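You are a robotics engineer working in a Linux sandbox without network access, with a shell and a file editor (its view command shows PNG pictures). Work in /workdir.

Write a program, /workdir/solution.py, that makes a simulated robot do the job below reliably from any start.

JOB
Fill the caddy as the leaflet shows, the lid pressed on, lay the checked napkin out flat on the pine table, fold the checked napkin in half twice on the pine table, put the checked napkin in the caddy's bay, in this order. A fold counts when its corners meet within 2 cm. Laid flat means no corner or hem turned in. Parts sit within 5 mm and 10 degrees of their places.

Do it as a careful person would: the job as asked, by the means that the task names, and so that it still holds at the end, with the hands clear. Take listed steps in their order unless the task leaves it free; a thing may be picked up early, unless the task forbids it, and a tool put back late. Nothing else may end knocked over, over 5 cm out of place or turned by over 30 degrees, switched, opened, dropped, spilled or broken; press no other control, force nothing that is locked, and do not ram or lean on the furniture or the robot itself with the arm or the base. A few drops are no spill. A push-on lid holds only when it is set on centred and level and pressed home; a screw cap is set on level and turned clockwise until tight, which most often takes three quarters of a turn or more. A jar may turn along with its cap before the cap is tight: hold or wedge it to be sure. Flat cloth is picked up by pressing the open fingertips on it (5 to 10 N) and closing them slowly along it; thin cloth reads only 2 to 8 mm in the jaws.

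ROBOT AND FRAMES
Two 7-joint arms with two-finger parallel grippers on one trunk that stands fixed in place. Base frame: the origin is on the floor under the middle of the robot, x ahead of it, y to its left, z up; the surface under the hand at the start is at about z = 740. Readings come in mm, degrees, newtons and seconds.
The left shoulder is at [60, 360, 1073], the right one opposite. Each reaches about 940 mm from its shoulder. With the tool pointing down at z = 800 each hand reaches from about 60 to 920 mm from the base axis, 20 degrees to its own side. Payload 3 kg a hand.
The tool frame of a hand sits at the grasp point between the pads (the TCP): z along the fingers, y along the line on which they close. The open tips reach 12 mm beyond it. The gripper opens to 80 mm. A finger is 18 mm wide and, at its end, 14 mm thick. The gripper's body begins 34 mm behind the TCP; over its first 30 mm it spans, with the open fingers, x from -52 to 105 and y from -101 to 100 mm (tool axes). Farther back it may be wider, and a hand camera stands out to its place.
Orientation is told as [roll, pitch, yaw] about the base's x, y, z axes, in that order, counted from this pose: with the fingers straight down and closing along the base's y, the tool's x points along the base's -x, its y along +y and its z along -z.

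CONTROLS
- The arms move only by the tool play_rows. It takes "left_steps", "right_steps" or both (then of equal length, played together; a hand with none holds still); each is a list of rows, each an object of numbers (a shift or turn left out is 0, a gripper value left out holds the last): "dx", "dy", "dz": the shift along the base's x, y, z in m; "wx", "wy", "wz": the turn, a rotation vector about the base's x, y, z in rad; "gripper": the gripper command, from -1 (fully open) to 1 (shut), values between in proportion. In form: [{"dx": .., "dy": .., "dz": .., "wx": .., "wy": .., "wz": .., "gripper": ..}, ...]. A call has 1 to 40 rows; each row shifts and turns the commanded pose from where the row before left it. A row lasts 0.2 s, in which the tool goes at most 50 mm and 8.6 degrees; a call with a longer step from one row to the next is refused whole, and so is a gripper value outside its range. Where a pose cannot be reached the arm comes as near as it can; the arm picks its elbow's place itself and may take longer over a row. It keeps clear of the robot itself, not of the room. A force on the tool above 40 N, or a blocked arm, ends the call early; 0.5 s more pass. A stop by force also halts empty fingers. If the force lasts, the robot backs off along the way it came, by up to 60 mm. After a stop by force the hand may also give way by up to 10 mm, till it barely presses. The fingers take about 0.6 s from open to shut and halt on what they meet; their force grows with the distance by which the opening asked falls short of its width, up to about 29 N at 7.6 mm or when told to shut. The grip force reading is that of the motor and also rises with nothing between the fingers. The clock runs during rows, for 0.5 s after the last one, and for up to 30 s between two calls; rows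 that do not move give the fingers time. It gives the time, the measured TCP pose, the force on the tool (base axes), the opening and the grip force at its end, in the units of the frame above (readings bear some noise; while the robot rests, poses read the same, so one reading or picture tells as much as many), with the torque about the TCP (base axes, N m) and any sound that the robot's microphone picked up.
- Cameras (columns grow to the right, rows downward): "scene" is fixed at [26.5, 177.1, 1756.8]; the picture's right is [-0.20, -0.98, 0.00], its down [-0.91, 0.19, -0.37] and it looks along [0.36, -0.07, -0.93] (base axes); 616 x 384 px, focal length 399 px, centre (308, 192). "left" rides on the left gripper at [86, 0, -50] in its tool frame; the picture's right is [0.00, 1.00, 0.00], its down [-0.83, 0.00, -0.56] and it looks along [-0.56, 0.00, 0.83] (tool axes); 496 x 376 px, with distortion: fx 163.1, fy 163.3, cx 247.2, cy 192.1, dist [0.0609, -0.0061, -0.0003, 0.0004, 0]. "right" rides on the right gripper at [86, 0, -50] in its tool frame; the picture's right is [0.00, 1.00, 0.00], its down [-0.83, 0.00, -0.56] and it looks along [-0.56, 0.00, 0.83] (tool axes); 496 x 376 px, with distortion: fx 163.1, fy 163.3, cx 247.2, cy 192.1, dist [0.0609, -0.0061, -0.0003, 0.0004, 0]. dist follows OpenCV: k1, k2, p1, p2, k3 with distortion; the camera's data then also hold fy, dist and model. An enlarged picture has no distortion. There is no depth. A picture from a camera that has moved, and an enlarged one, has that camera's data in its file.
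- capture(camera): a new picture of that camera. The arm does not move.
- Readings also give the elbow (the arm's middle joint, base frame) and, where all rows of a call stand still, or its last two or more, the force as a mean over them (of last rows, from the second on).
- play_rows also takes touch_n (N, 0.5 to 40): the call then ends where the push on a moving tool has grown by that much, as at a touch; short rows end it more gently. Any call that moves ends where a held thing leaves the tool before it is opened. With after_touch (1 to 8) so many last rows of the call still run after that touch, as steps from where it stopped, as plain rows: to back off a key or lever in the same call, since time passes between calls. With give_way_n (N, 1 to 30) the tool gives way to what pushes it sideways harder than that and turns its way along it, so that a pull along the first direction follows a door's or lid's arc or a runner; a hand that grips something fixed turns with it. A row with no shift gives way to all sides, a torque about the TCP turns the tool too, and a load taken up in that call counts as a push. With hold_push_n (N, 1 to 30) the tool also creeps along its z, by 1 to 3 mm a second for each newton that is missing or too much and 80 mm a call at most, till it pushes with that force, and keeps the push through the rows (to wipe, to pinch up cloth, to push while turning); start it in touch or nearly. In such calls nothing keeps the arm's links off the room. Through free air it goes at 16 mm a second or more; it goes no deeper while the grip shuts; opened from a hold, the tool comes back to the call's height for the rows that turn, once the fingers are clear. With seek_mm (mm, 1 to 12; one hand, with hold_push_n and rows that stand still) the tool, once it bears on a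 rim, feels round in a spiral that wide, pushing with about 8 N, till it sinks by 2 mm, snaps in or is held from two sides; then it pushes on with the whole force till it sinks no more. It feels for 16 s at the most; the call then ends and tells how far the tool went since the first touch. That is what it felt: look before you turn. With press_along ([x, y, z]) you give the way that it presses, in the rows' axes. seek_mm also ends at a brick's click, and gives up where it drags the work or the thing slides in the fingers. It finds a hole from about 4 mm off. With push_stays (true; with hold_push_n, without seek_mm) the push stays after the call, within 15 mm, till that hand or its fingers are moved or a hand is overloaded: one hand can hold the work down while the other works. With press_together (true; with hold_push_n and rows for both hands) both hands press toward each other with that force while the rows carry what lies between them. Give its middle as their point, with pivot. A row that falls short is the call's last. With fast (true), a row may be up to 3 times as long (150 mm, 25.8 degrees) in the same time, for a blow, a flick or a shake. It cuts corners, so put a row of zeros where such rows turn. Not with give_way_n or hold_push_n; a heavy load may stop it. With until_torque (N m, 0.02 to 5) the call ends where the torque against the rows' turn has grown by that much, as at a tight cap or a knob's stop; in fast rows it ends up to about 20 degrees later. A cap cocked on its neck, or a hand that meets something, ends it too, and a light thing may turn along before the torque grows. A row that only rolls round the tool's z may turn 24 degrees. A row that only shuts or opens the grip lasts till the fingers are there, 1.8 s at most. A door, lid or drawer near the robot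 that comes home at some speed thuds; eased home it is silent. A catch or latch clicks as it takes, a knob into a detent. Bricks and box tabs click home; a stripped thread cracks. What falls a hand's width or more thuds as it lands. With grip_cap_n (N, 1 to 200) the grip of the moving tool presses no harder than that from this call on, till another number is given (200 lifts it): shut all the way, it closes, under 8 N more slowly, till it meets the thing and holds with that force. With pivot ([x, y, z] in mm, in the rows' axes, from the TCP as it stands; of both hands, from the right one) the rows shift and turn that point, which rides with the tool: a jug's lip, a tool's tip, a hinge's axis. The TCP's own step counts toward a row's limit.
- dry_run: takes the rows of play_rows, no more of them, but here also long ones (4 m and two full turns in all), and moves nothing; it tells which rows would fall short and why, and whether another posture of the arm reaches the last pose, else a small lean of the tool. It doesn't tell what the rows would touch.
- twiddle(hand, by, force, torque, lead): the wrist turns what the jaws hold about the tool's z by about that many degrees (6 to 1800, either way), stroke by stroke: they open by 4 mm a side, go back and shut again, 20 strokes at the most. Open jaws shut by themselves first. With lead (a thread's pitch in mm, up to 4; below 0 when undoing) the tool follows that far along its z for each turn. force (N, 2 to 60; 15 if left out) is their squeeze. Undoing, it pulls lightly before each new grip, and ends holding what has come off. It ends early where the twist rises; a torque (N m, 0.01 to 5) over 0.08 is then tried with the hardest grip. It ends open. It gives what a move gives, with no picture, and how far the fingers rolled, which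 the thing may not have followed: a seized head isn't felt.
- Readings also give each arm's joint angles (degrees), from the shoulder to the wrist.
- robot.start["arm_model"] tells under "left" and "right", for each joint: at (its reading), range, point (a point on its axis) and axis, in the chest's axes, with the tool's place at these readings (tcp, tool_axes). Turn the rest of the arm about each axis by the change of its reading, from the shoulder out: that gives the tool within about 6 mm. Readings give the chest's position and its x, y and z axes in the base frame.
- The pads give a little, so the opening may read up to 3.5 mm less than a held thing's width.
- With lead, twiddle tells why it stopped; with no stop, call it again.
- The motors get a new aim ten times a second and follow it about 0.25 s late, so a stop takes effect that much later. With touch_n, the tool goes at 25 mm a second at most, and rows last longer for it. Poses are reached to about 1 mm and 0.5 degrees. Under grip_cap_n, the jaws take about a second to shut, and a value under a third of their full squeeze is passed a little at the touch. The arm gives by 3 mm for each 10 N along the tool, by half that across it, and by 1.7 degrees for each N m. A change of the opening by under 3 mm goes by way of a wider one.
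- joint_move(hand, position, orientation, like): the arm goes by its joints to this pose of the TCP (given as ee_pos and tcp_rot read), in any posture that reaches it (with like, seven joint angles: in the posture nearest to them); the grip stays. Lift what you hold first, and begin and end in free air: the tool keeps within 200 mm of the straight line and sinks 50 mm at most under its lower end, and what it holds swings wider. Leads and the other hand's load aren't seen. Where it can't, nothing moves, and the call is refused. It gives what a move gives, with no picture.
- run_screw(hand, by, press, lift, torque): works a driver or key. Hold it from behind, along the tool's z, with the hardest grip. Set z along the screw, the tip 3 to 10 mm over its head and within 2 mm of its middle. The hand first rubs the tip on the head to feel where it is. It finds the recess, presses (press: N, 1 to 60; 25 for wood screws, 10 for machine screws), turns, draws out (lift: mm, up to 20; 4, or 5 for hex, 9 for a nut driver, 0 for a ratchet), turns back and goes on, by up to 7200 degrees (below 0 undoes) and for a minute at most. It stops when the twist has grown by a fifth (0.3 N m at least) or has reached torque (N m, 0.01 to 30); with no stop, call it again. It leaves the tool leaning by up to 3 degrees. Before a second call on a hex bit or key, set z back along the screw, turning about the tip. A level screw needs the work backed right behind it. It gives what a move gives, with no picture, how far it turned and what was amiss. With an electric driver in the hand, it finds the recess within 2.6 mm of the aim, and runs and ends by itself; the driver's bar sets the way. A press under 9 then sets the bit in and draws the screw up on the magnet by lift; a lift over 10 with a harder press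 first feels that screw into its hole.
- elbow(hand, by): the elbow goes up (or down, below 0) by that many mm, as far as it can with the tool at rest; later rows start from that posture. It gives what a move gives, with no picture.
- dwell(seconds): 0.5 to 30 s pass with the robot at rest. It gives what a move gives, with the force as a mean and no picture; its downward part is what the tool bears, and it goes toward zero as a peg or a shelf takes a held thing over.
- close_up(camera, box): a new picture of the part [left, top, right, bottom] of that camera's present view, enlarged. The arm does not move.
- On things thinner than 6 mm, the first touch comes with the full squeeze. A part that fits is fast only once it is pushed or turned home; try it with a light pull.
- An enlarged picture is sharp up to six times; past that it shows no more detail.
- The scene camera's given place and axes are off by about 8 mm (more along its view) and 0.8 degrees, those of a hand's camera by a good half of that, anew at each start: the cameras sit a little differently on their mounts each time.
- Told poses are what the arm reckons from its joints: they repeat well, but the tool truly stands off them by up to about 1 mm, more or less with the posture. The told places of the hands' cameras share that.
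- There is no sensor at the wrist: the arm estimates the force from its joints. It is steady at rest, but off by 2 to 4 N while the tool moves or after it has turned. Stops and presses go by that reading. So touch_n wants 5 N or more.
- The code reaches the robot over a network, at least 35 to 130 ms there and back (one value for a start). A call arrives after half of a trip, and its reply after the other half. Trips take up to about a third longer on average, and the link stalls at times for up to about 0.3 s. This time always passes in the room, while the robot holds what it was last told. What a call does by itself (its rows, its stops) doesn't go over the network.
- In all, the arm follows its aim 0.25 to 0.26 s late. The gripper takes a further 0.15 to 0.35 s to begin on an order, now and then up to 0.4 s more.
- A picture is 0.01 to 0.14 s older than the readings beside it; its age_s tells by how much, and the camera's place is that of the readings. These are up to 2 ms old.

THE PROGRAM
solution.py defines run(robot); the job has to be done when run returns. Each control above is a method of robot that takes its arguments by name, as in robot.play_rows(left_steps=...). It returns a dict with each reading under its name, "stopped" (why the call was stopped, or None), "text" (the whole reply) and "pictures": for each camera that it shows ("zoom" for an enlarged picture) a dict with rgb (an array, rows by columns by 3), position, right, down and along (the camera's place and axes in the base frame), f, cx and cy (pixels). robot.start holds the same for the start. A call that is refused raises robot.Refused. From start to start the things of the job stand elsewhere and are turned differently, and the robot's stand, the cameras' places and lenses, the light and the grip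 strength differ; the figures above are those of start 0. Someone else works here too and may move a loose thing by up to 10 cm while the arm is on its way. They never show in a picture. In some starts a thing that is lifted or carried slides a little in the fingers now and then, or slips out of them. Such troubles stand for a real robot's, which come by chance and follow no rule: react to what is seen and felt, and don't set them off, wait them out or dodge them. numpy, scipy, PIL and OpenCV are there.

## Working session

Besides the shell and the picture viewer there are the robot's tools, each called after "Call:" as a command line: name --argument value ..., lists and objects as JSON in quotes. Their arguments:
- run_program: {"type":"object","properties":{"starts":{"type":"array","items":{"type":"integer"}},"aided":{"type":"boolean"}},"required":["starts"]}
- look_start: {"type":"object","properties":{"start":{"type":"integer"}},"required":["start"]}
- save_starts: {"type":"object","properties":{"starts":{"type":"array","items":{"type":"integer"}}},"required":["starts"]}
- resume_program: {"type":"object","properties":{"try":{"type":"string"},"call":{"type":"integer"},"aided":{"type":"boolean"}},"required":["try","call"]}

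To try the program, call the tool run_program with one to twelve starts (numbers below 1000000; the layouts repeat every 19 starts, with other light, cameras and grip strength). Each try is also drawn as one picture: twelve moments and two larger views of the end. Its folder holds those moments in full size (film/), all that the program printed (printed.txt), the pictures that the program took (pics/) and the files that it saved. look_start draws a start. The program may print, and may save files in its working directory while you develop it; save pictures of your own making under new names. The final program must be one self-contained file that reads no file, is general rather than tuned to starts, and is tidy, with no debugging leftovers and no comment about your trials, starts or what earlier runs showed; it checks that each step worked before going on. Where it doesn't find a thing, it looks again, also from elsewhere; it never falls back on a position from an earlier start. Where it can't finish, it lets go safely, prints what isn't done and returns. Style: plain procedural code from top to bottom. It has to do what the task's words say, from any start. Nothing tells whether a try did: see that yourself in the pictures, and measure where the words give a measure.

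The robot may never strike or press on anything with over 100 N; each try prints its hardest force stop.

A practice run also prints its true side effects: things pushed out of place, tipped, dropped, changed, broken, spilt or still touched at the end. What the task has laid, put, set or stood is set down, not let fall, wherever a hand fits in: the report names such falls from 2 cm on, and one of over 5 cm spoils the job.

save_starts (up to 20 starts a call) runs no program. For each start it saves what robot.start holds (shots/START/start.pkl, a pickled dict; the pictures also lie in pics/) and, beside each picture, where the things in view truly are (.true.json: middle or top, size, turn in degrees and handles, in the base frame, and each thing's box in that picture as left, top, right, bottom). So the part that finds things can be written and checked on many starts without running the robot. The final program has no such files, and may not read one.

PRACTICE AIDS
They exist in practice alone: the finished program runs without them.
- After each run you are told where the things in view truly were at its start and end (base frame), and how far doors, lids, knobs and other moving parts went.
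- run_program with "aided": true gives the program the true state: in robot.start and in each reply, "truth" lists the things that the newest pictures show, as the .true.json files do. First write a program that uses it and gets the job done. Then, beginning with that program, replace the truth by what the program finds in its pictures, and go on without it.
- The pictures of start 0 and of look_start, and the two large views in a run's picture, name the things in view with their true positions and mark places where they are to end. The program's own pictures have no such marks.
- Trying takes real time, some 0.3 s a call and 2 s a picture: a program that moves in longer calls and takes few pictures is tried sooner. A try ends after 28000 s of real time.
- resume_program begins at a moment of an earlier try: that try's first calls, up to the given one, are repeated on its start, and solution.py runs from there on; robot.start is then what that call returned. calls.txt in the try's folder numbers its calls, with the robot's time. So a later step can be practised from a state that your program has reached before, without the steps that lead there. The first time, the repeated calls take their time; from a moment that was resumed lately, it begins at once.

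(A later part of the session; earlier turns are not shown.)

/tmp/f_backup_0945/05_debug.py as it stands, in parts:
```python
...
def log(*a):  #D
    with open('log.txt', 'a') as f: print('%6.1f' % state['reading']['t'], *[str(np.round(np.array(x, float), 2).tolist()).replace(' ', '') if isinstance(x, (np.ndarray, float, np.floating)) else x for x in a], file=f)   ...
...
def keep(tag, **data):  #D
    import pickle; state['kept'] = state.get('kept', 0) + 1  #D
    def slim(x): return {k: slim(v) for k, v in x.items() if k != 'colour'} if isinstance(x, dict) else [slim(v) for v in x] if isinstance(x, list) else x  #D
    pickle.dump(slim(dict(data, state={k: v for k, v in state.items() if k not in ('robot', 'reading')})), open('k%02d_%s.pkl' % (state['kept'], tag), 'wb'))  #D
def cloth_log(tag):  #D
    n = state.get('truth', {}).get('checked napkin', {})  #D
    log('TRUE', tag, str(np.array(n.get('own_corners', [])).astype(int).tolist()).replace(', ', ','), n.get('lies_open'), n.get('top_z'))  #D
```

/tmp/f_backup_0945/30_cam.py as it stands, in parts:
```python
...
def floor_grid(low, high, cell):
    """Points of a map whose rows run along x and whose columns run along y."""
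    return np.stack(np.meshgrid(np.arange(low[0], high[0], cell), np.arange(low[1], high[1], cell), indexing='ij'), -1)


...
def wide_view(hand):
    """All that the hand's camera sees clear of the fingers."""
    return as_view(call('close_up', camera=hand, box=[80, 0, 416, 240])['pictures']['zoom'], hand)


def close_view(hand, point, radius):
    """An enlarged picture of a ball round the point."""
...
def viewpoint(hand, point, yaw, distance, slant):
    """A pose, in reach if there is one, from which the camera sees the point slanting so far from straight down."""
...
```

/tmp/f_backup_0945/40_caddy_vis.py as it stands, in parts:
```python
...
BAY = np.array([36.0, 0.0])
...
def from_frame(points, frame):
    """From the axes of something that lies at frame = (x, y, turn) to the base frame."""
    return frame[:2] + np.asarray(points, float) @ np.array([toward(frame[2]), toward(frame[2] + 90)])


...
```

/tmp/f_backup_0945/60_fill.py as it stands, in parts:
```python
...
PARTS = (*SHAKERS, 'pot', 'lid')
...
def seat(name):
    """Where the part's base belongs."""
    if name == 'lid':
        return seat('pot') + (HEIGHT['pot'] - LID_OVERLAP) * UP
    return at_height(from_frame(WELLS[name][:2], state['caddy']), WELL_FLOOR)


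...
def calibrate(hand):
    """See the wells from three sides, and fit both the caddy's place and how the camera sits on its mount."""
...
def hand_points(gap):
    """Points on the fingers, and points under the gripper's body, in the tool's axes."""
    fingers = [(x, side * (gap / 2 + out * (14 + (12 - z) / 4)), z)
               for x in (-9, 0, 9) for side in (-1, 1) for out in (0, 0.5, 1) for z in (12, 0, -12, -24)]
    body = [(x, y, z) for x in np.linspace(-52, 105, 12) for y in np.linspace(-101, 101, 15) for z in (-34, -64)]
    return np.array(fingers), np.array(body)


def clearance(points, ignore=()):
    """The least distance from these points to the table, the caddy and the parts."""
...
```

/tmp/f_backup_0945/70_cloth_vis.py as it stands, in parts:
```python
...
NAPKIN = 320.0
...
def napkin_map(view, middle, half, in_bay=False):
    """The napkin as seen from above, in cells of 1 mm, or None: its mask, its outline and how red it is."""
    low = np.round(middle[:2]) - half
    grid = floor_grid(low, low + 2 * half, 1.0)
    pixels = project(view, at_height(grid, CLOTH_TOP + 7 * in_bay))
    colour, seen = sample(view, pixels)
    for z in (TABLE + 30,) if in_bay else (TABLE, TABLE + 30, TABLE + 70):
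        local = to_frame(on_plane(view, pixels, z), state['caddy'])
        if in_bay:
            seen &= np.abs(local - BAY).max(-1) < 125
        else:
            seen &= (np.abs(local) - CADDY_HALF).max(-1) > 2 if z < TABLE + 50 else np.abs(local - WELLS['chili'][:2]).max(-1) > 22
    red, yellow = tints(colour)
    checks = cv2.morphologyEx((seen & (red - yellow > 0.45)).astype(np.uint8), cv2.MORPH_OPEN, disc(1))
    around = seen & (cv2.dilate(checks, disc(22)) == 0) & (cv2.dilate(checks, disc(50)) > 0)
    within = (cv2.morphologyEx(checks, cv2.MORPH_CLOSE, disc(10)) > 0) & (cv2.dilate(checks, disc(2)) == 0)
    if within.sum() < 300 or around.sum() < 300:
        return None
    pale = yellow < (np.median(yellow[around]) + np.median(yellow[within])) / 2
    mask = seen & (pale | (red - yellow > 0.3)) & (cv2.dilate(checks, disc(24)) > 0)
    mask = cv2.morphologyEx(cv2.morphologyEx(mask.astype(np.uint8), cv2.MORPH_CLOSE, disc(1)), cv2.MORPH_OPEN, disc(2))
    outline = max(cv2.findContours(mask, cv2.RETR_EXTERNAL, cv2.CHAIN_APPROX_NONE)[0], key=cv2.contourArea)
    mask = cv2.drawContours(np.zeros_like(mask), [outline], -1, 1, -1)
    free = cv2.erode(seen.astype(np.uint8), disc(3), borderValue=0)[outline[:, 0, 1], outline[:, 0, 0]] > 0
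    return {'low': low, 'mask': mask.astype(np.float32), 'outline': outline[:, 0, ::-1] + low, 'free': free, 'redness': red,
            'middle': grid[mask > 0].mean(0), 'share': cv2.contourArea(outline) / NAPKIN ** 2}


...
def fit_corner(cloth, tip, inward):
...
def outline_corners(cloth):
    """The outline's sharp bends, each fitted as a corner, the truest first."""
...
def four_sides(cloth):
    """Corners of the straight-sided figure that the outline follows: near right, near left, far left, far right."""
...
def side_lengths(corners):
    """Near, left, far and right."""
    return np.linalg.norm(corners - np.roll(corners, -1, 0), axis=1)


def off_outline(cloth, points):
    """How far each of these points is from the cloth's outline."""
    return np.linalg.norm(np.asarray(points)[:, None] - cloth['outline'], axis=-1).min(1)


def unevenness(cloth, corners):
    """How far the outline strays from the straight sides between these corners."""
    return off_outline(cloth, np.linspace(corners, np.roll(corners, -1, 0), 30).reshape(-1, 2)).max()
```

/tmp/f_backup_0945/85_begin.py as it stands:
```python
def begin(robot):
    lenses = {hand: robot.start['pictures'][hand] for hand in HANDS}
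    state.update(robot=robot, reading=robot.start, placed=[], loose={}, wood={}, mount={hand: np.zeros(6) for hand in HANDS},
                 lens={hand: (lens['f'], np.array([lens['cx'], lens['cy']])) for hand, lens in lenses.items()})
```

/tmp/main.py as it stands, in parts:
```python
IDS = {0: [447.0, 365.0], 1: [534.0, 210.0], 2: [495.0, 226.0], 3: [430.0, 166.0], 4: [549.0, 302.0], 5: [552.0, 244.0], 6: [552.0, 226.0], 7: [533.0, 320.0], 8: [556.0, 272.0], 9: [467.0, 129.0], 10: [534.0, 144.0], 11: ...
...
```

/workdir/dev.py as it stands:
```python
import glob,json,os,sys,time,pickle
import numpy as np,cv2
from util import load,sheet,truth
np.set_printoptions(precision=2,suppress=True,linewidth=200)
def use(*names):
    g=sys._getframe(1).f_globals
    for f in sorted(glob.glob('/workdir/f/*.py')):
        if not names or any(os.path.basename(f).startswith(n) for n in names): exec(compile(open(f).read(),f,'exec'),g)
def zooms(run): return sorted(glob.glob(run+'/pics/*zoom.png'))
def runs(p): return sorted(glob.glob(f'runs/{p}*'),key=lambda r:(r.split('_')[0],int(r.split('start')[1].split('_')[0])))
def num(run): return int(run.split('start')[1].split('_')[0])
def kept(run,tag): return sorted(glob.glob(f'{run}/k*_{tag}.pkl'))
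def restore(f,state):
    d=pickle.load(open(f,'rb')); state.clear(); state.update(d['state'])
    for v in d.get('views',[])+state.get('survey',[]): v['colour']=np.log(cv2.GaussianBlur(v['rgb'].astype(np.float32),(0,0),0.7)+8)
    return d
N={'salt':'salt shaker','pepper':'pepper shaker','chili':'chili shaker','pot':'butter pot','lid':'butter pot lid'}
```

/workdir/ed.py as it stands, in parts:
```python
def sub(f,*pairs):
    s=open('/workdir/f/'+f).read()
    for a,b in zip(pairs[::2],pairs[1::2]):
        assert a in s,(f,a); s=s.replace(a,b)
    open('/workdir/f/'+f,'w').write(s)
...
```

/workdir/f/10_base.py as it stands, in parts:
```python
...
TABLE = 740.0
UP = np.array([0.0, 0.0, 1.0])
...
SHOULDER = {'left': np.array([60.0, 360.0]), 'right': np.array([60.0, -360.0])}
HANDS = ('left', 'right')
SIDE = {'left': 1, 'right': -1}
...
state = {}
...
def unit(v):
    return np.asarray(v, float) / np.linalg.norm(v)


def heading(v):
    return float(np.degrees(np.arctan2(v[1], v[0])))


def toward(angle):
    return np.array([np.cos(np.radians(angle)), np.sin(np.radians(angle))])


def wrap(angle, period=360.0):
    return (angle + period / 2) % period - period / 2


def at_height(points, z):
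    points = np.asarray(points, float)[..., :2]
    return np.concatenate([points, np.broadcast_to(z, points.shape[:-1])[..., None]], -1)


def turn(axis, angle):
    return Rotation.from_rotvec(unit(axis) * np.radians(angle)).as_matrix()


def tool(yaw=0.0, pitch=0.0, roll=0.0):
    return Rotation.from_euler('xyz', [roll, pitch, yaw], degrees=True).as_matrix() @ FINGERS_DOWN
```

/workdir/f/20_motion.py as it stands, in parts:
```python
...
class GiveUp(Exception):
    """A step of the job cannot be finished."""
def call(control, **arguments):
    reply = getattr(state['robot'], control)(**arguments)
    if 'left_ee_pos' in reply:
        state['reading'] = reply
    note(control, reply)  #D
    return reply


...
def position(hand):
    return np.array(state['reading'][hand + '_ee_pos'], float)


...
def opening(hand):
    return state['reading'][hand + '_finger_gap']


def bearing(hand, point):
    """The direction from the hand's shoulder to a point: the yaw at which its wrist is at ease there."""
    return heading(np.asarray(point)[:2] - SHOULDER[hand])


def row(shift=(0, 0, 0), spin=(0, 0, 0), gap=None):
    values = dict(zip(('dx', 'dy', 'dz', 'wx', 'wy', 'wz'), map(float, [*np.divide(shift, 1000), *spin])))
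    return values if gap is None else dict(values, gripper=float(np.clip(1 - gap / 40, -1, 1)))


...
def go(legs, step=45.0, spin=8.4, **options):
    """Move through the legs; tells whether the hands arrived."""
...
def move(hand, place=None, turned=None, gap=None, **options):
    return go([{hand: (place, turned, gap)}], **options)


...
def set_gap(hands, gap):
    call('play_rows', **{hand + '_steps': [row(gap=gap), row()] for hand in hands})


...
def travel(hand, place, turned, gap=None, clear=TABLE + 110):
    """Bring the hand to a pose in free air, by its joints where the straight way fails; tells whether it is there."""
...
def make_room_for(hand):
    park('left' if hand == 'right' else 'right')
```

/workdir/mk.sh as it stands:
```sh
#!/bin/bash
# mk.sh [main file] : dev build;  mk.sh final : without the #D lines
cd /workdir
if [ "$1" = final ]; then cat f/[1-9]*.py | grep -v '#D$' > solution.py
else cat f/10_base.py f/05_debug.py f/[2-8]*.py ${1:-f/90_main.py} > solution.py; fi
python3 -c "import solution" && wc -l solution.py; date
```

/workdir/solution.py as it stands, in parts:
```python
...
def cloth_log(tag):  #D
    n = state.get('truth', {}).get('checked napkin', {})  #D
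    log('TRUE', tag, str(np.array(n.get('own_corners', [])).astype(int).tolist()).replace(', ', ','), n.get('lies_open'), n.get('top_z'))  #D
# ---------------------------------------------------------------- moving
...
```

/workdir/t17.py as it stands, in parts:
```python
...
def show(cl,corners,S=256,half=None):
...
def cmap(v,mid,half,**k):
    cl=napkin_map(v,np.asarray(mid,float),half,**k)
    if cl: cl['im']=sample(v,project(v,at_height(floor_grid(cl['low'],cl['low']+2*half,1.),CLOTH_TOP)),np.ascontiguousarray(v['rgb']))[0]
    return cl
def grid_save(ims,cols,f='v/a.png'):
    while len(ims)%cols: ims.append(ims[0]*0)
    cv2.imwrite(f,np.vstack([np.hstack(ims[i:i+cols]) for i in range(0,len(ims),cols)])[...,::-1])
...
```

```bash
cd /workdir; sed -i 's/\battempt(/try_call(/' f/20_motion.py; cat > f/80_napkin.py <<'E'
# ---------------------------------------------------------------- handling cloth

PRESS_HEIGHT = TABLE + 11
LAYER = 3.0


def look_at_napkin(middle):
    """The map of the whole napkin, from above this place or else from places round it."""
    make_room_for('left')
    searches = [middle + way for way in ((0, 250), (150, 0), (0, -250))]
    partial = None
    for _ in range(5):
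        travel('left', *viewpoint('left', at_height(middle + [30, 0], TABLE), 0, 375, 10), 80)
        cloth = napkin_map(wide_view('left'), middle, 300)
        if cloth and cloth['free'].all():
            radius = np.linalg.norm(cloth['outline'] - cloth['middle'], axis=1).max()
            view = close_view('left', at_height(cloth['middle'], TABLE), 0.9 * radius + 20)
            closer = napkin_map(view, cloth['middle'], int(radius) + 60)
            keep('look', views=[view], middle=cloth['middle']); cloth_log('look')  #D
            return closer if closer and closer['free'].all() else cloth
        log('not whole', cloth and cloth['middle'])  #D
        partial = cloth or partial
        if cloth is None and not searches:
            break
        middle = cloth['middle'] if cloth else searches.pop(0)
    if partial is None:
        raise GiveUp('the napkin was not found')
    return partial


def corner_closely(hand, corner):
    """The corner as the hand's camera sees it now in an enlarged picture; as before if it sees no cloth."""
    view = close_view(hand, at_height(corner['tip'] + 15 * toward(corner['inward']), TABLE), 55)
    cloth = napkin_map(view, corner['tip'], 90)
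    keep('corner', views=[view], middle=corner['tip'])  #D
    if cloth is None:
        return corner
    fits = [fit_corner(cloth, corner['tip'], corner['inward'])]
    fits += [fit for fit in outline_corners(cloth) if np.linalg.norm(fit['tip'] - corner['tip']) < 20]
    return max(fits, key=lambda fit: fit['score'])


def lies_still(hand, cloth, point, radius, slack):
    """Whether the hand's camera sees the napkin's outline round this point where it was."""
    now = napkin_map(wide_view(hand), point, radius + 40)
    edge = [] if now is None else now['outline'][now['free'] & (np.linalg.norm(now['outline'] - point, axis=1) < radius)]
    log('   still', hand, len(edge) and np.percentile(off_outline(cloth, edge), [50, 70, 90]))  #D
    return len(edge) > 30 and np.percentile(off_outline(cloth, edge), 70) < slack


def hover(grips, gap=80):
    """Bring the hands over their points; grips maps hands to (point, orientation)."""
    return all(travel(hand, at_height(point, TABLE + 80), turned, gap, clear=TABLE + 130) for hand, (point, turned) in grips.items())


def press_on(grips, gap, height=PRESS_HEIGHT):
    """Set the fingertips down on the cloth."""
    arrived = go([{hand: (at_height(point, TABLE + 45), turned, gap) for hand, (point, turned) in grips.items()},
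                  {hand: (at_height(point, max(height, TABLE + 22)),) for hand, (point, _) in grips.items()}], step=20)
    for _ in range(2 * arrived):
        if go([{hand: (at_height(point, height),) for hand, (point, _) in grips.items()}], step=3):
            break
    return arrived and all(position(hand)[2] < height + 14 for hand in grips)


def pinch(grips, gap, creep=None):
    """Press the open fingertips on the cloth, shut them slowly and lift a little; tells whether all hold cloth.

    A hand that is given a direction to creep in goes that way as it shuts, so that its leading finger stays put."""
    if not press_on(grips, gap):
        return False
    for width in np.linspace(gap, 0, int(gap // 7) + 1)[1:]:
        shifts = {hand: at_height((creep or {}).get(hand, np.zeros(2)) * (gap - width) / 2, 0) for hand in grips}
        for _ in range(3):
            if state['reading']['stopped']:
                shifts = {hand: shifts[hand] - np.clip(position(hand)[2] - PRESS_HEIGHT - 1, 0, 3) * UP for hand in grips}
            if not call('play_rows', **{hand + '_steps': [row(shifts[hand]), row(gap=width)] for hand in grips})['stopped']:
                break
            shifts = dict.fromkeys(grips, np.zeros(3))
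        gap = width
    go([{hand: (at_height(position(hand), PRESS_HEIGHT + 20),) for hand in grips}], step=10)
    log('pinch', [opening(hand) for hand in grips])  #D
    return holds_cloth(grips)


def layers_held(hand):
    return round((opening(hand) + 1.2) / LAYER)


def holds_cloth(hands):
    return all(0.9 < opening(hand) < 16 for hand in hands)


def release(hands, gap=24):
    set_gap(hands, gap)
    go([{hand: (position(hand) + 20 * UP,) for hand in hands},
        {hand: (at_height(position(hand), max(position(hand)[2] + 20, TABLE + 110)),) for hand in hands}], step=20)


def drag(start, end):
    """Press the shut fingertips of the left hand on the cloth and draw it along."""
    nearest = min(np.linalg.norm(point - SHOULDER['left']) for point in np.linspace(start, end, 5))
    turned = tool(bearing('left', start), np.clip((320 - nearest) / 4, 0, 20))
    tips = 12 * turned[:2, 2]
    if hover({'left': (start - tips, turned)}, 0) and press_on({'left': (start - tips, turned)}, 0):
        for _ in range(4):
            if move('left', at_height(end - tips, PRESS_HEIGHT), step=12) or position('left')[2] > PRESS_HEIGHT + 8:
                break
    move('left', at_height(position('left'), TABLE + 80), step=30)


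def take_corners(cloth, pair):
    """Pinch a corner across its tip with each hand, each after a last look; tells whether both are held."""
    grips = {}
    for hand, corner in pair.items():
        if not hover({hand: (corner['tip'], tool(corner['inward']))}) or not lies_still(hand, cloth, corner['tip'], 40, 20):
            return False
        seen = corner_closely(hand, corner) if corner['score'] > 0.6 else corner
        log('hover', hand, seen['tip'] - corner['tip'], seen['score'])  #D
        seen = seen if seen['score'] > 0.6 else corner
        grips[hand] = (seen['tip'] + V['deep'] * toward(seen['inward']), tool(seen['inward']))
    return pinch(grips, 42)


def take_edges(cloth, edges, bite, radius):
    """Pinch the cloth's edge with the outer finger on the table; edges maps hands to (point, inward direction, yaw)."""
    gap = bite + 12
    grips = {hand: (point + (bite - gap / 2) * inward, turn(at_height(toward(heading(inward) + 90), 0), -V['toe']) @ tool(yaw))
             for hand, (point, inward, yaw) in edges.items()}
    return (hover(grips) and all(lies_still(hand, cloth, edges[hand][0], radius, 12) for hand in edges)
            and pinch(grips, gap, {hand: edges[hand][1] for hand in edges}))


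# ---------------------------------------------------------------- laying the napkin out

def work_corner(width=NAPKIN):
    """Where the near right corner of a cloth this wide is to lie: on the table, in reach and clear of the caddy."""
    y = max(state['caddy'][1] + 215, state['first caddy'][1] + 215, *(seat(name)[1] + 140 for name in PARTS))
    inner_reach = np.sqrt(max(0, 303 ** 2 - (y + width - 10 - SHOULDER['left'][1]) ** 2))
    return np.array([max(state['near'] + 10, SHOULDER['left'][0] + inner_reach), y])


def walk_from(cloth, point):
    """The outline counterclockwise from this point on, and the way gone along it."""
    points = np.roll(cloth['outline'], -np.argmin(np.linalg.norm(cloth['outline'] - point, axis=1)), 0)[::8]
    return points, np.cumsum(np.linalg.norm(np.diff(points, axis=0, prepend=points[:1]), axis=1))


def hem_pairs(cloth, corners):
    """Pairs of true corners that end one hem across the robot's front, as (merit, whether it is the far one, corners by hand)."""
    pairs = []
    for first in corners:
        points, walked = walk_from(cloth, first['tip'])
        for second in corners:
            hem = second['tip'] - first['tip']
            slants = wrap(first['inward'] - heading(hem) - 25), wrap(heading(-hem) - second['inward'] - 25)
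            length = walked[np.argmin(np.linalg.norm(points - second['tip'], axis=1))]
            follows = (second['dyed'] == [first['dyed'][1], 1 - first['dyed'][0]]).all()
            far = hem[1] > 0
            if follows and abs(length - NAPKIN) < 45 and abs(hem[1]) > 0.6 * abs(hem[0]) + 60 and max(np.abs(slants)) < 60:
                if not far or np.linalg.norm(hem) > 0.9 * length:
                    pairs.append((first['score'] * second['score'] - abs(length - NAPKIN) / 200, far,
                                  dict(zip(HANDS, (second, first) if far else (first, second)))))
    return pairs


def rough_pair(cloth, corners):
    """The near left end of the outline, a true corner if there is one, and the place a hem's length further along."""
    def stand_in(tip, slant):
        close = cloth['outline'][np.linalg.norm(cloth['outline'] - tip, axis=1) < 45]
        inward = unit(close.mean(0) - tip + 0.05 * (cloth['middle'] - tip))
        return {'tip': tip + 14 * (inward - toward(slant)) + 4 * inward, 'inward': slant, 'score': 0.0}

    tip = cloth['outline'][np.argmax(cloth['outline'] @ toward(135))]
    left = next((corner for corner in corners if np.linalg.norm(corner['tip'] - tip) < 40 and -110 < corner['inward'] < 10), stand_in(tip, -50))
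    points, walked = walk_from(cloth, left['tip'])
    within = points[(walked > 230) & (walked < NAPKIN + 10)]
    tip = within[np.argmax(np.linalg.norm(within - left['tip'], axis=1))]
    return {'left': left, 'right': stand_in(tip, heading(left['tip'] - tip) - 30)}


def bring_in_reach(pair, work):
    """Drag one of the corners to where both hands can take them side by side; tells whether that was needed."""
    tips = {hand: pair[hand]['tip'] + 12 * toward(pair[hand]['inward']) for hand in HANDS}
    bodies = {hand: at_height(tips[hand], PRESS_HEIGHT + 4) + np.concatenate(hand_points(42)) @ tool(pair[hand]['inward']).T for hand in HANDS}
    for hand, other in (('right', 'left'), ('left', 'right')):
        crowded = hand == 'left' and (np.linalg.norm(bodies[hand][:, None] - bodies[other], axis=-1).min() < 45 or tips[hand][1] - tips[other][1] < 130)
        if (crowded or not 297 < np.linalg.norm(tips[hand] - SHOULDER[hand]) < 788 or tips[hand][0] < state['near'] - 30
                or clearance(bodies[hand]) < 2):
            spots = floor_grid((state['near'], work[1] - 20), work + (340, 480), 10.0).reshape(-1, 2)
            distance, apart = np.linalg.norm(spots - SHOULDER[hand], axis=1), np.linalg.norm(spots - tips[other], axis=1)
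            costs = (np.linalg.norm(spots - tips[hand], axis=1) + 9 * np.maximum(0, np.abs(distance - 545) - 220)
                     + (hand == 'left') * (5 * np.maximum(0, 280 - apart) + 5 * np.maximum(0, 220 - (spots - tips[other])[:, 1])))
            inside = 12 * toward(pair[hand]['inward'])
            log('drag', hand, tips[hand], spots[np.argmin(costs)])  #D
            drag(tips[hand] + inside, spots[np.argmin(costs)] + inside)
            return True
    return False


def take_far_hem(cloth, pair):
    along = unit(pair['left']['tip'] - pair['right']['tip'])
    inward = toward(heading(along) + 90)
    return take_edges(cloth, {hand: (pair[hand]['tip'] - 12 * SIDE[hand] * along, inward, heading(along) - 90 - 90 * SIDE[hand])
                              for hand in HANDS}, 22, 50)


def spread(work, far):
    """Lift the napkin by the two held corners, draw their hem straight, and lay it down from far to near."""
    def both(x, z, half, tilt=0):
        return {hand: (np.array([work[0] + x, work[1] + NAPKIN / 2 + SIDE[hand] * half, z]),
                       turn((0, 1, 0), -tilt) @ tool(-SIDE[hand] * (90 if far else 45))) for hand in HANDS}

    half = min(135, np.linalg.norm(position('left') - position('right')) / 2)
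    go([{hand: (position(hand) + 60 * UP,) for hand in HANDS}, both(230, 1095, half, 25)], step=30)
    if holds_cloth(HANDS):
        call('play_rows', **{hand + '_steps': [row([0, 3 * SIDE[hand], 0])] * int((160 - half) / 3) for hand in HANDS}, touch_n=6)
        half = (position('left')[1] - position('right')[1]) / 2 - 1.5
    log('half', half, holds_cloth(HANDS))  #D
    landing = both(26, TABLE + 24, half, -15) if far else both(10, TABLE + 16, half)
    go([both(335, 1075, half, 30), both(200, 905, half, 25), both(80, 790, half), landing], step=25)
    if not far and V['unpinch']:  #D
        go([both(10, PRESS_HEIGHT + 1, half)], step=3)  #D
        for width in (10, 20, 30): call('play_rows', **{hand + '_steps': [row(gap=width)] for hand in HANDS})  #D
        return release(HANDS, 40)  #D
    release(HANDS, 20 if far else 24)


def hang_out(point, work):
    """Pinch the top layer here, lift it till the napkin hangs free, and trail it out over the table."""
    turned = tool(bearing('left', point))
    if hover({'left': (point, turned)}) and pinch({'left': (point, turned)}, 42):
        go([{'left': (at_height(point, TABLE + 200),)}, {'left': (at_height(work + (230, 110), TABLE + 440), tool(-40))},
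            {'left': (at_height(work + (260, 50), TABLE + 400),)}, {'left': (at_height(work + (130, 260), TABLE + 110),)},
            {'left': (at_height(work + (40, 390), TABLE + 18),)}], step=30)
    release(['left'])


def lies_flat(cloth, corners):
    square = four_sides(cloth)
    log('QUAD flat', square.round(), side_lengths(square).round(), off_outline(cloth, square).round(), unevenness(cloth, square), cloth['share'])  #D
    return (cloth['share'] > 0.94 and np.abs(side_lengths(square) - NAPKIN).max() < 16 and unevenness(cloth, square) < 10
            and all(any(np.linalg.norm(corner['tip'] - point) < 15 for corner in corners) for point in square))


def lay_flat(middle):
    """Spread the napkin until it is seen to lie flat at the work place; gives its map."""
    work, rough_spreads = work_corner(), 0
    for _ in range(V['rounds']):
        cloth = look_at_napkin(middle)
        middle = cloth['middle']
        corners = [corner_closely('left', corner) for corner in outline_corners(cloth)[:5] if corner['score'] > 0.35]
        log('corners', *['%d,%d>%d:%d/%d%d' % (*c['tip'], c['inward'], 100 * c['score'], *c['dyed']) for c in corners])  #D
        corners = sorted((corner for corner in corners if corner['score'] > 0.5), key=lambda corner: -corner['score'])
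        if lies_flat(cloth, corners) and np.linalg.norm(four_sides(cloth)[:2] - work - [[0, 0], [0, NAPKIN]], axis=1).max() < 35:
            return cloth
        pairs = hem_pairs(cloth, corners)
        _, far, pair = max(pairs, key=lambda pair: pair[0] + 0.2 * pair[1], default=(0, False, rough_pair(cloth, corners)))
        log('pair', len(pairs), far, pair['left']['tip'], pair['right']['tip'])  #D
        if rough_spreads and not pairs:
            hang_out(corners[0]['tip'] + 35 * toward(corners[0]['inward']) if corners else pair['left']['tip'] + 14 * toward(pair['left']['inward']), work)
            middle, rough_spreads = work + (150, 220), 0
        elif not bring_in_reach(pair, work):
            if take_far_hem(cloth, pair) if far else take_corners(cloth, pair):
                spread(work, far)
                middle, rough_spreads = work + NAPKIN / 2, rough_spreads + (not pairs)
            else:
                release(HANDS)
    raise GiveUp('the napkin does not lie flat')


# ---------------------------------------------------------------- folding and stowing

def arch(start, end, landing):
    """Points on a low arch from one hem over to the other."""
    span = np.linalg.norm(end - start)
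    return [at_height(start + along * (end - start), landing + height * span)
            for along, height in ((0.12, 0.14), (0.4, 0.34), (0.62, 0.3), (0.88, 0.11), (1.0, 0.0))]


def fold(cloth, layers):
    """Carry the near corners, so many layers thick, over onto the far ones; tells whether they were carried."""
    square, edges, paths = four_sides(cloth), {}, {}
    bite = 22 if layers == 1 else V['bite2']
    for hand, near, far, beside in (('left', 1, 2, 0), ('right', 0, 3, 1)):
        along = unit(square[far] - square[near])
        inset = (11 if layers == 1 else 15) * unit(square[beside] - square[near])
        edges[hand] = (square[near] + inset, along, heading(along) - 90 * SIDE[hand])
        paths[hand] = arch(square[near] + inset + bite * along, square[far] + inset - (bite + 4) * along, TABLE + 23 + LAYER * layers)
    done = take_edges(cloth, edges, bite, 50) and all(layers_held(hand) >= layers for hand in HANDS) and go(
        [{hand: (paths[hand][k], turn((0, 1, 0), -tilt) @ tool(edges[hand][2])) for hand in HANDS}
         for k, tilt in enumerate((0, 10, 22, 22, 22))], step=20)
    release(HANDS, 20)
    return done


def turn_round(cloth):
    """Take the once folded napkin by its back, swing it a quarter turn and lay it down with its back toward the caddy."""
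    strip, work = four_sides(cloth), work_corner(NAPKIN / 2)
    along = unit(strip[1] - strip[0])
    inward = toward(heading(along) - 90)
    edges = {hand: (corner - 22 * SIDE[hand] * along, inward, heading(along)) for hand, corner in zip(HANDS, strip[1::-1])}
    half = side_lengths(strip)[0] / 2 - 22

    def both(y, z, angle, tilt):
        return {hand: (at_height(work + (NAPKIN / 2, y) + SIDE[hand] * half * toward(angle), z),
                       turn(at_height(toward(angle), 0), tilt) @ tool(angle)) for hand in HANDS}

    done = take_edges(cloth, edges, 26, 50) and all(layers_held(hand) >= 2 for hand in HANDS) and go(
        [{hand: (at_height(position(hand) + 40 * at_height(inward, 0), TABLE + 100),) for hand in HANDS},
         both(160, TABLE + 185, 90, 0), both(170, TABLE + 185, 60, 8), both(185, TABLE + 180, 30, 16), both(200, TABLE + 165, 0, 25),
         both(130, TABLE + 110, 0, 20), both(65, TABLE + 50, 0, 10), both(18, TABLE + 19, 0, 0)], step=20)
    release(HANDS, 24)
    return done


def stow(cloth):
    """Take the folded napkin by its back and draw it over the wall into the bay."""
    square = four_sides(cloth)
    start = (square[0] + square[3]) / 2
    along = unit((square[1] + square[2]) / 2 - start)
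    bay, way = from_frame(BAY, state['caddy']), toward(90 + wrap(state['caddy'][2], 90))
    level = tool(heading(way) - 90)
    leaning = turn(at_height(toward(heading(way) - 90), 0), -12) @ level
    done = take_edges(cloth, {'left': (start, along, heading(along) - 90)}, 32, 100) and layers_held('left') >= 3 and go(
        [{'left': (at_height(start - 10 * along, TABLE + 50),)}, {'left': (at_height(bay + 150 * way, TABLE + 62), level)},
         {'left': (at_height(bay + 60 * way, TABLE + 62), leaning)}, {'left': (at_height(bay - 25 * way, TABLE + 45),)},
         {'left': (at_height(bay - 56 * way, TABLE + 29),)}], step=15)
    release(['left'], 24)
    return done


E
python3 - <<'E'
import sys; sys.path.insert(0,'/workdir')
from ed import *
sub('70_cloth_vis.py', "'outline': outline[:, 0, ::-1] + low,", "'outline': outline[:, 0, ::-1] + low,")
E
cat > x5.py <<'E'
V = {'rounds': 6}
def layout():
    T = state['truth']; n = T['checked napkin']['centre']
    return min(IDS, key=lambda k: abs(IDS[k][0] - n[0]) + abs(IDS[k][1] - n[1]))

def report(tag, middle):
    cloth = look_at_napkin(middle)
    q = four_sides(cloth); log('QUAD', tag, q.round(), side_lengths(q).round(), off_outline(cloth, q).round(), unevenness(cloth, q), cloth['share'])
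    return cloth

def cloth_part():
    work = work_corner(); log('work', work, work_corner(160))
    cloth = lay_flat(work + 150); log('FLAT')
    for k in range(2):
        done = fold(cloth, 1); cloth = report('fold1', work + [240, 160])
        if done: break
    else: return
    for k in range(2):
        done = turn_round(cloth); cloth = report('turned', work + [160, 100])
        if done: break
    else: return
    for k in range(3):
        done = fold(cloth, 2); cloth = report('fold2', work + [220, 90])
        if done: break
    else: return
    for k in range(2):
        if stow(cloth): break
        cloth = report('fold2', work + [220, 90])
    bay = from_frame(BAY, state['caddy'])
    travel('left', *viewpoint('left', at_height(bay, TABLE), bearing('left', bay), 300, 10), 80)
    view = close_view('left', at_height(bay, TABLE), 140); keep('bay', views=[view], middle=bay); cloth_log('bay')

def experiment(robot):
    begin(robot)
    state['truth'] = {t['name']: t for t in robot.start['truth']}
    L = layout()
    calibrate('right'); calibrate('left'); state['first caddy'] = state['caddy']; state['near'] = state['caddy'][0] - 240
    V.update(unpinch=L % 2, deep=[14, 14, 14, 20][L % 4], toe=[0, 2][L // 2 % 2], bite2=[26, 32][L // 4 % 2])
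    log('FILLED', L, V)
    cloth_part()

def run(robot):
    try: experiment(robot)
    except Exception:
        import traceback; log('CRASH', traceback.format_exc()); print('CRASH')
E
cat ids.py x5.py > /tmp/main.py; ./mk.sh /tmp/main.py; cat t17.py | head -40
```

```text
1486 solution.py
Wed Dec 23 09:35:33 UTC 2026
from t7 import *
use('70')
def show(cl,corners,S=256,half=None):
    im=cl['im'].copy(); cv2.polylines(im,[(cl['outline']-cl['low'])[:,::-1].astype(np.int32)],True,(0,0,255),1)
    im=np.ascontiguousarray(im[::-1,::-1]); n=len(im)
    P=lambda p: tuple((n-1-(p-cl['low'])[::-1]).astype(int).tolist())
    for c in corners:
        if c['score']<0.3: continue
        col=(0,255,0) if c['score']>0.6 else (0,255,255)
        for s in (-1,1): cv2.line(im,P(c['tip']),P(c['tip']+40*toward(c['inward']+s*(45+c['frame'][3]))),col,2)
        cv2.putText(im,'%d:%d%d'%(c['score']*100,*c['dyed']),P(c['tip']+[12,45]),0,0.8*n/500,col,2)
    return cv2.resize(im,(S,S),interpolation=cv2.INTER_AREA)
def cmap(v,mid,half,**k):
    cl=napkin_map(v,np.asarray(mid,float),half,**k)
    if cl: cl['im']=sample(v,project(v,at_height(floor_grid(cl['low'],cl['low']+2*half,1.),CLOTH_TOP)),np.ascontiguousarray(v['rgb']))[0]
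    return cl
def grid_save(ims,cols,f='v/a.png'):
    while len(ims)%cols: ims.append(ims[0]*0)
    cv2.imwrite(f,np.vstack([np.hstack(ims[i:i+cols]) for i in range(0,len(ims),cols)])[...,::-1])
if __name__=='__main__':
    out=''
    for run in runs('010')+runs('011')+runs('012'):
        d=restore(kept(run,'survey')[0],state); out+=' %.0f'%(table_edge(d['views'])-truth(num(run))['pine table']['top'][0]+390)
    print(out); print({s:truth(s)['pine table']['top'][:2] for s in range(19)})
    ims=[]; done=set()
    for run in runs('008')+runs('006')+runs('007'):
        s=num(run)
        if s in done: continue
        done.add(s); f=zooms(run)[0]; j=json.load(open(f[:-4]+'.json')); j['rgb']=cv2.imread(f)[...,::-1]; T=truth(s)
        state.update(mount={'left':np.zeros(6)},caddy=np.array([*T['supper caddy']['centre'][:2],90 if s!=15 else 0]))
        t=time.time(); cl=cmap(as_view(j,'left'),T['checked napkin']['centre'],170); cs=outline_corners(cl); im=show(cl,cs); cv2.putText(im,str(s),(3,20),0,.7,(255,255,0),2); ims.append(im)
    print(time.time()-t); grid_save(ims,5)
```

```bash
cd /workdir; sed -i 's/both(18, TABLE + 19, 0, 0)/both(28, TABLE + 19, 0, 0)/; s/both(65, TABLE + 50, 0, 10)/both(72, TABLE + 50, 0, 10)/' f/80_napkin.py; ./mk.sh /tmp/main.py; cat t7.py | head -30; cat > t20.py <<'E'
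import sys; sys.path.insert(0,'/workdir')
from t17 import *
import solution as S
ims=[]
for run in runs('019')+runs('018')+runs('017')+runs('016')+runs('015')+runs('014'):
    fs=sorted(kept(run,'look'))
    if not fs or num(run)%19 in [i for i,_ in ims]: continue
    d=restore(fs[0],state); S.state.update(state); v=d['views'][0]
    cl=cmap(v,d['middle'],200); o=cl['outline'].astype(float)
    area=(o[:,0]*np.roll(o[:,1],-1)-o[:,1]*np.roll(o[:,0],-1)).sum()/2
    cs=sorted([c for c in outline_corners(cl) if c['score']>.5],key=lambda c:-c['score'])
    pairs=S.hem_pairs(cl,cs); _,far,pair=max(pairs,key=lambda p:p[0],default=(0,False,S.rough_pair(cl,cs)))
    im=show(cl,cs,S=400); P=lambda p: tuple((399-(p-cl['low'])[::-1]).astype(int).tolist())
    for h in pair:
        c=pair[h]; g=c['tip']+14*toward(c['inward']); cv2.line(im,P(g-21*toward(c['inward']+90)),P(g+21*toward(c['inward']+90)),(255,0,255),4)
    for c in d['state']['truth']['checked napkin']['own_corners']: cv2.circle(im,P(np.array(c[:2])),5,(0,0,255),-1)
    cv2.putText(im,'%d %s'%(num(run)%19,'true' if pairs else 'rough'),(3,28),0,1,(255,255,0),2); ims.append((num(run)%19,cv2.resize(im,(260,260),interpolation=cv2.INTER_AREA)))
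print(area,[i for i,_ in ims]); grid_save([im for _,im in sorted(ims,key=lambda x:x[0])],5)
E
python3 t20.py
```

```text
1486 solution.py
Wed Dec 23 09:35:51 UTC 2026
from dev import *
use('10','30','40','50')
def log(*a): LOG.append(a)
LOG=[]
def draw(v,name,b,a,S=240,W=110,sunk=0):
    p=middle_of(name,b,a); u=project(v,p); pl,ax=camera_pose(v); k=v['focus']/((p-pl)@ax[2]); z=S/(W*k)
    im=cv2.warpAffine(v['rgb'],np.array([[z,0,S/2-(u[0]-.5)*z-.5],[0,z,S/2-(u[1]-.5)*z-.5]]),(S,S),flags=cv2.INTER_CUBIC)
    for q in project(v,part_outline(name,b[None],a[None],pl,sunk)[0].reshape(-1,3)): cv2.circle(im,tuple(np.clip((q-u)*z+S/2,-9,999).astype(int).tolist()),1,(0,255,0),-1)
    return im
35246.5 [0, 2, 3, 4, 6, 9, 11, 12, 13, 14, 15, 1]
```

View /workdir/v/a.png

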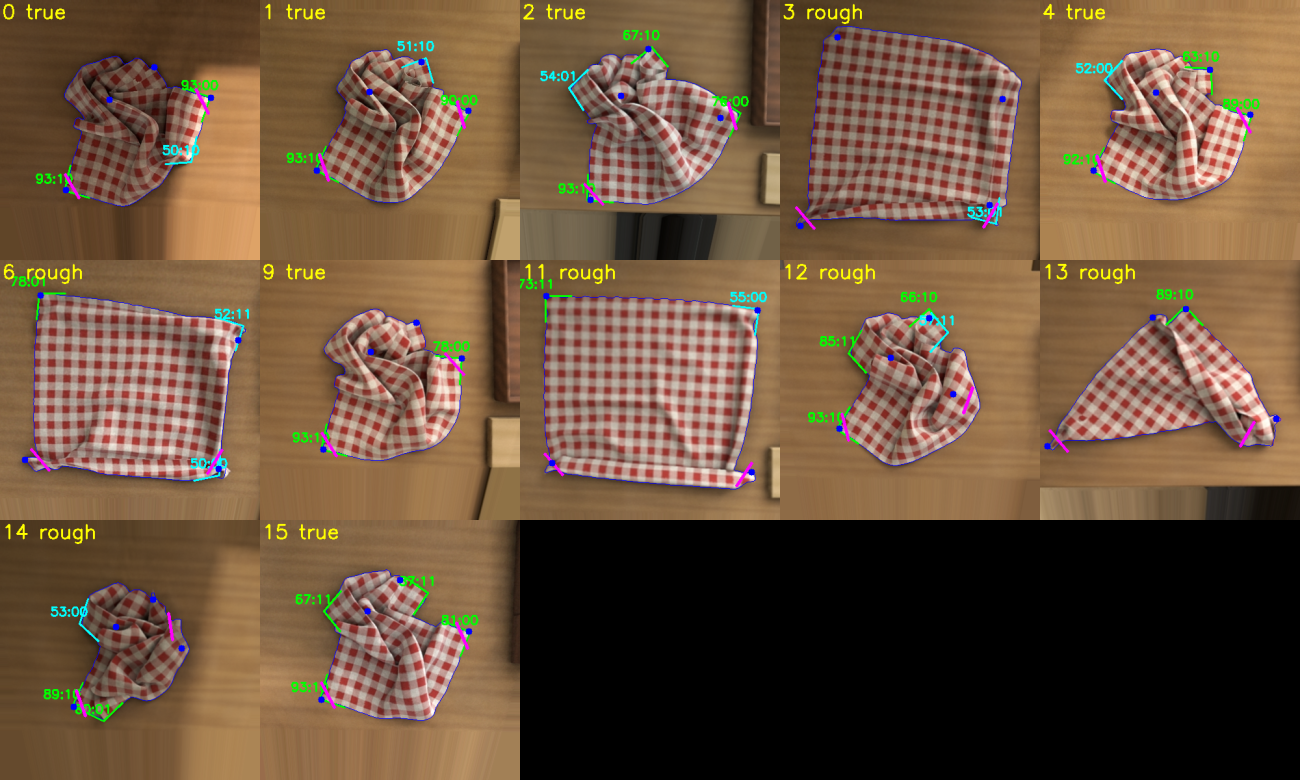

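```bash
cd /workdir; sed -i 's/(walked > 230) & (walked < NAPKIN + 10)/(walked > 220) \& (walked < NAPKIN - 20)/' f/80_napkin.py; ./mk.sh /tmp/main.py
```

```text
1486 solution.py
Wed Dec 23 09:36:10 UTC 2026
```

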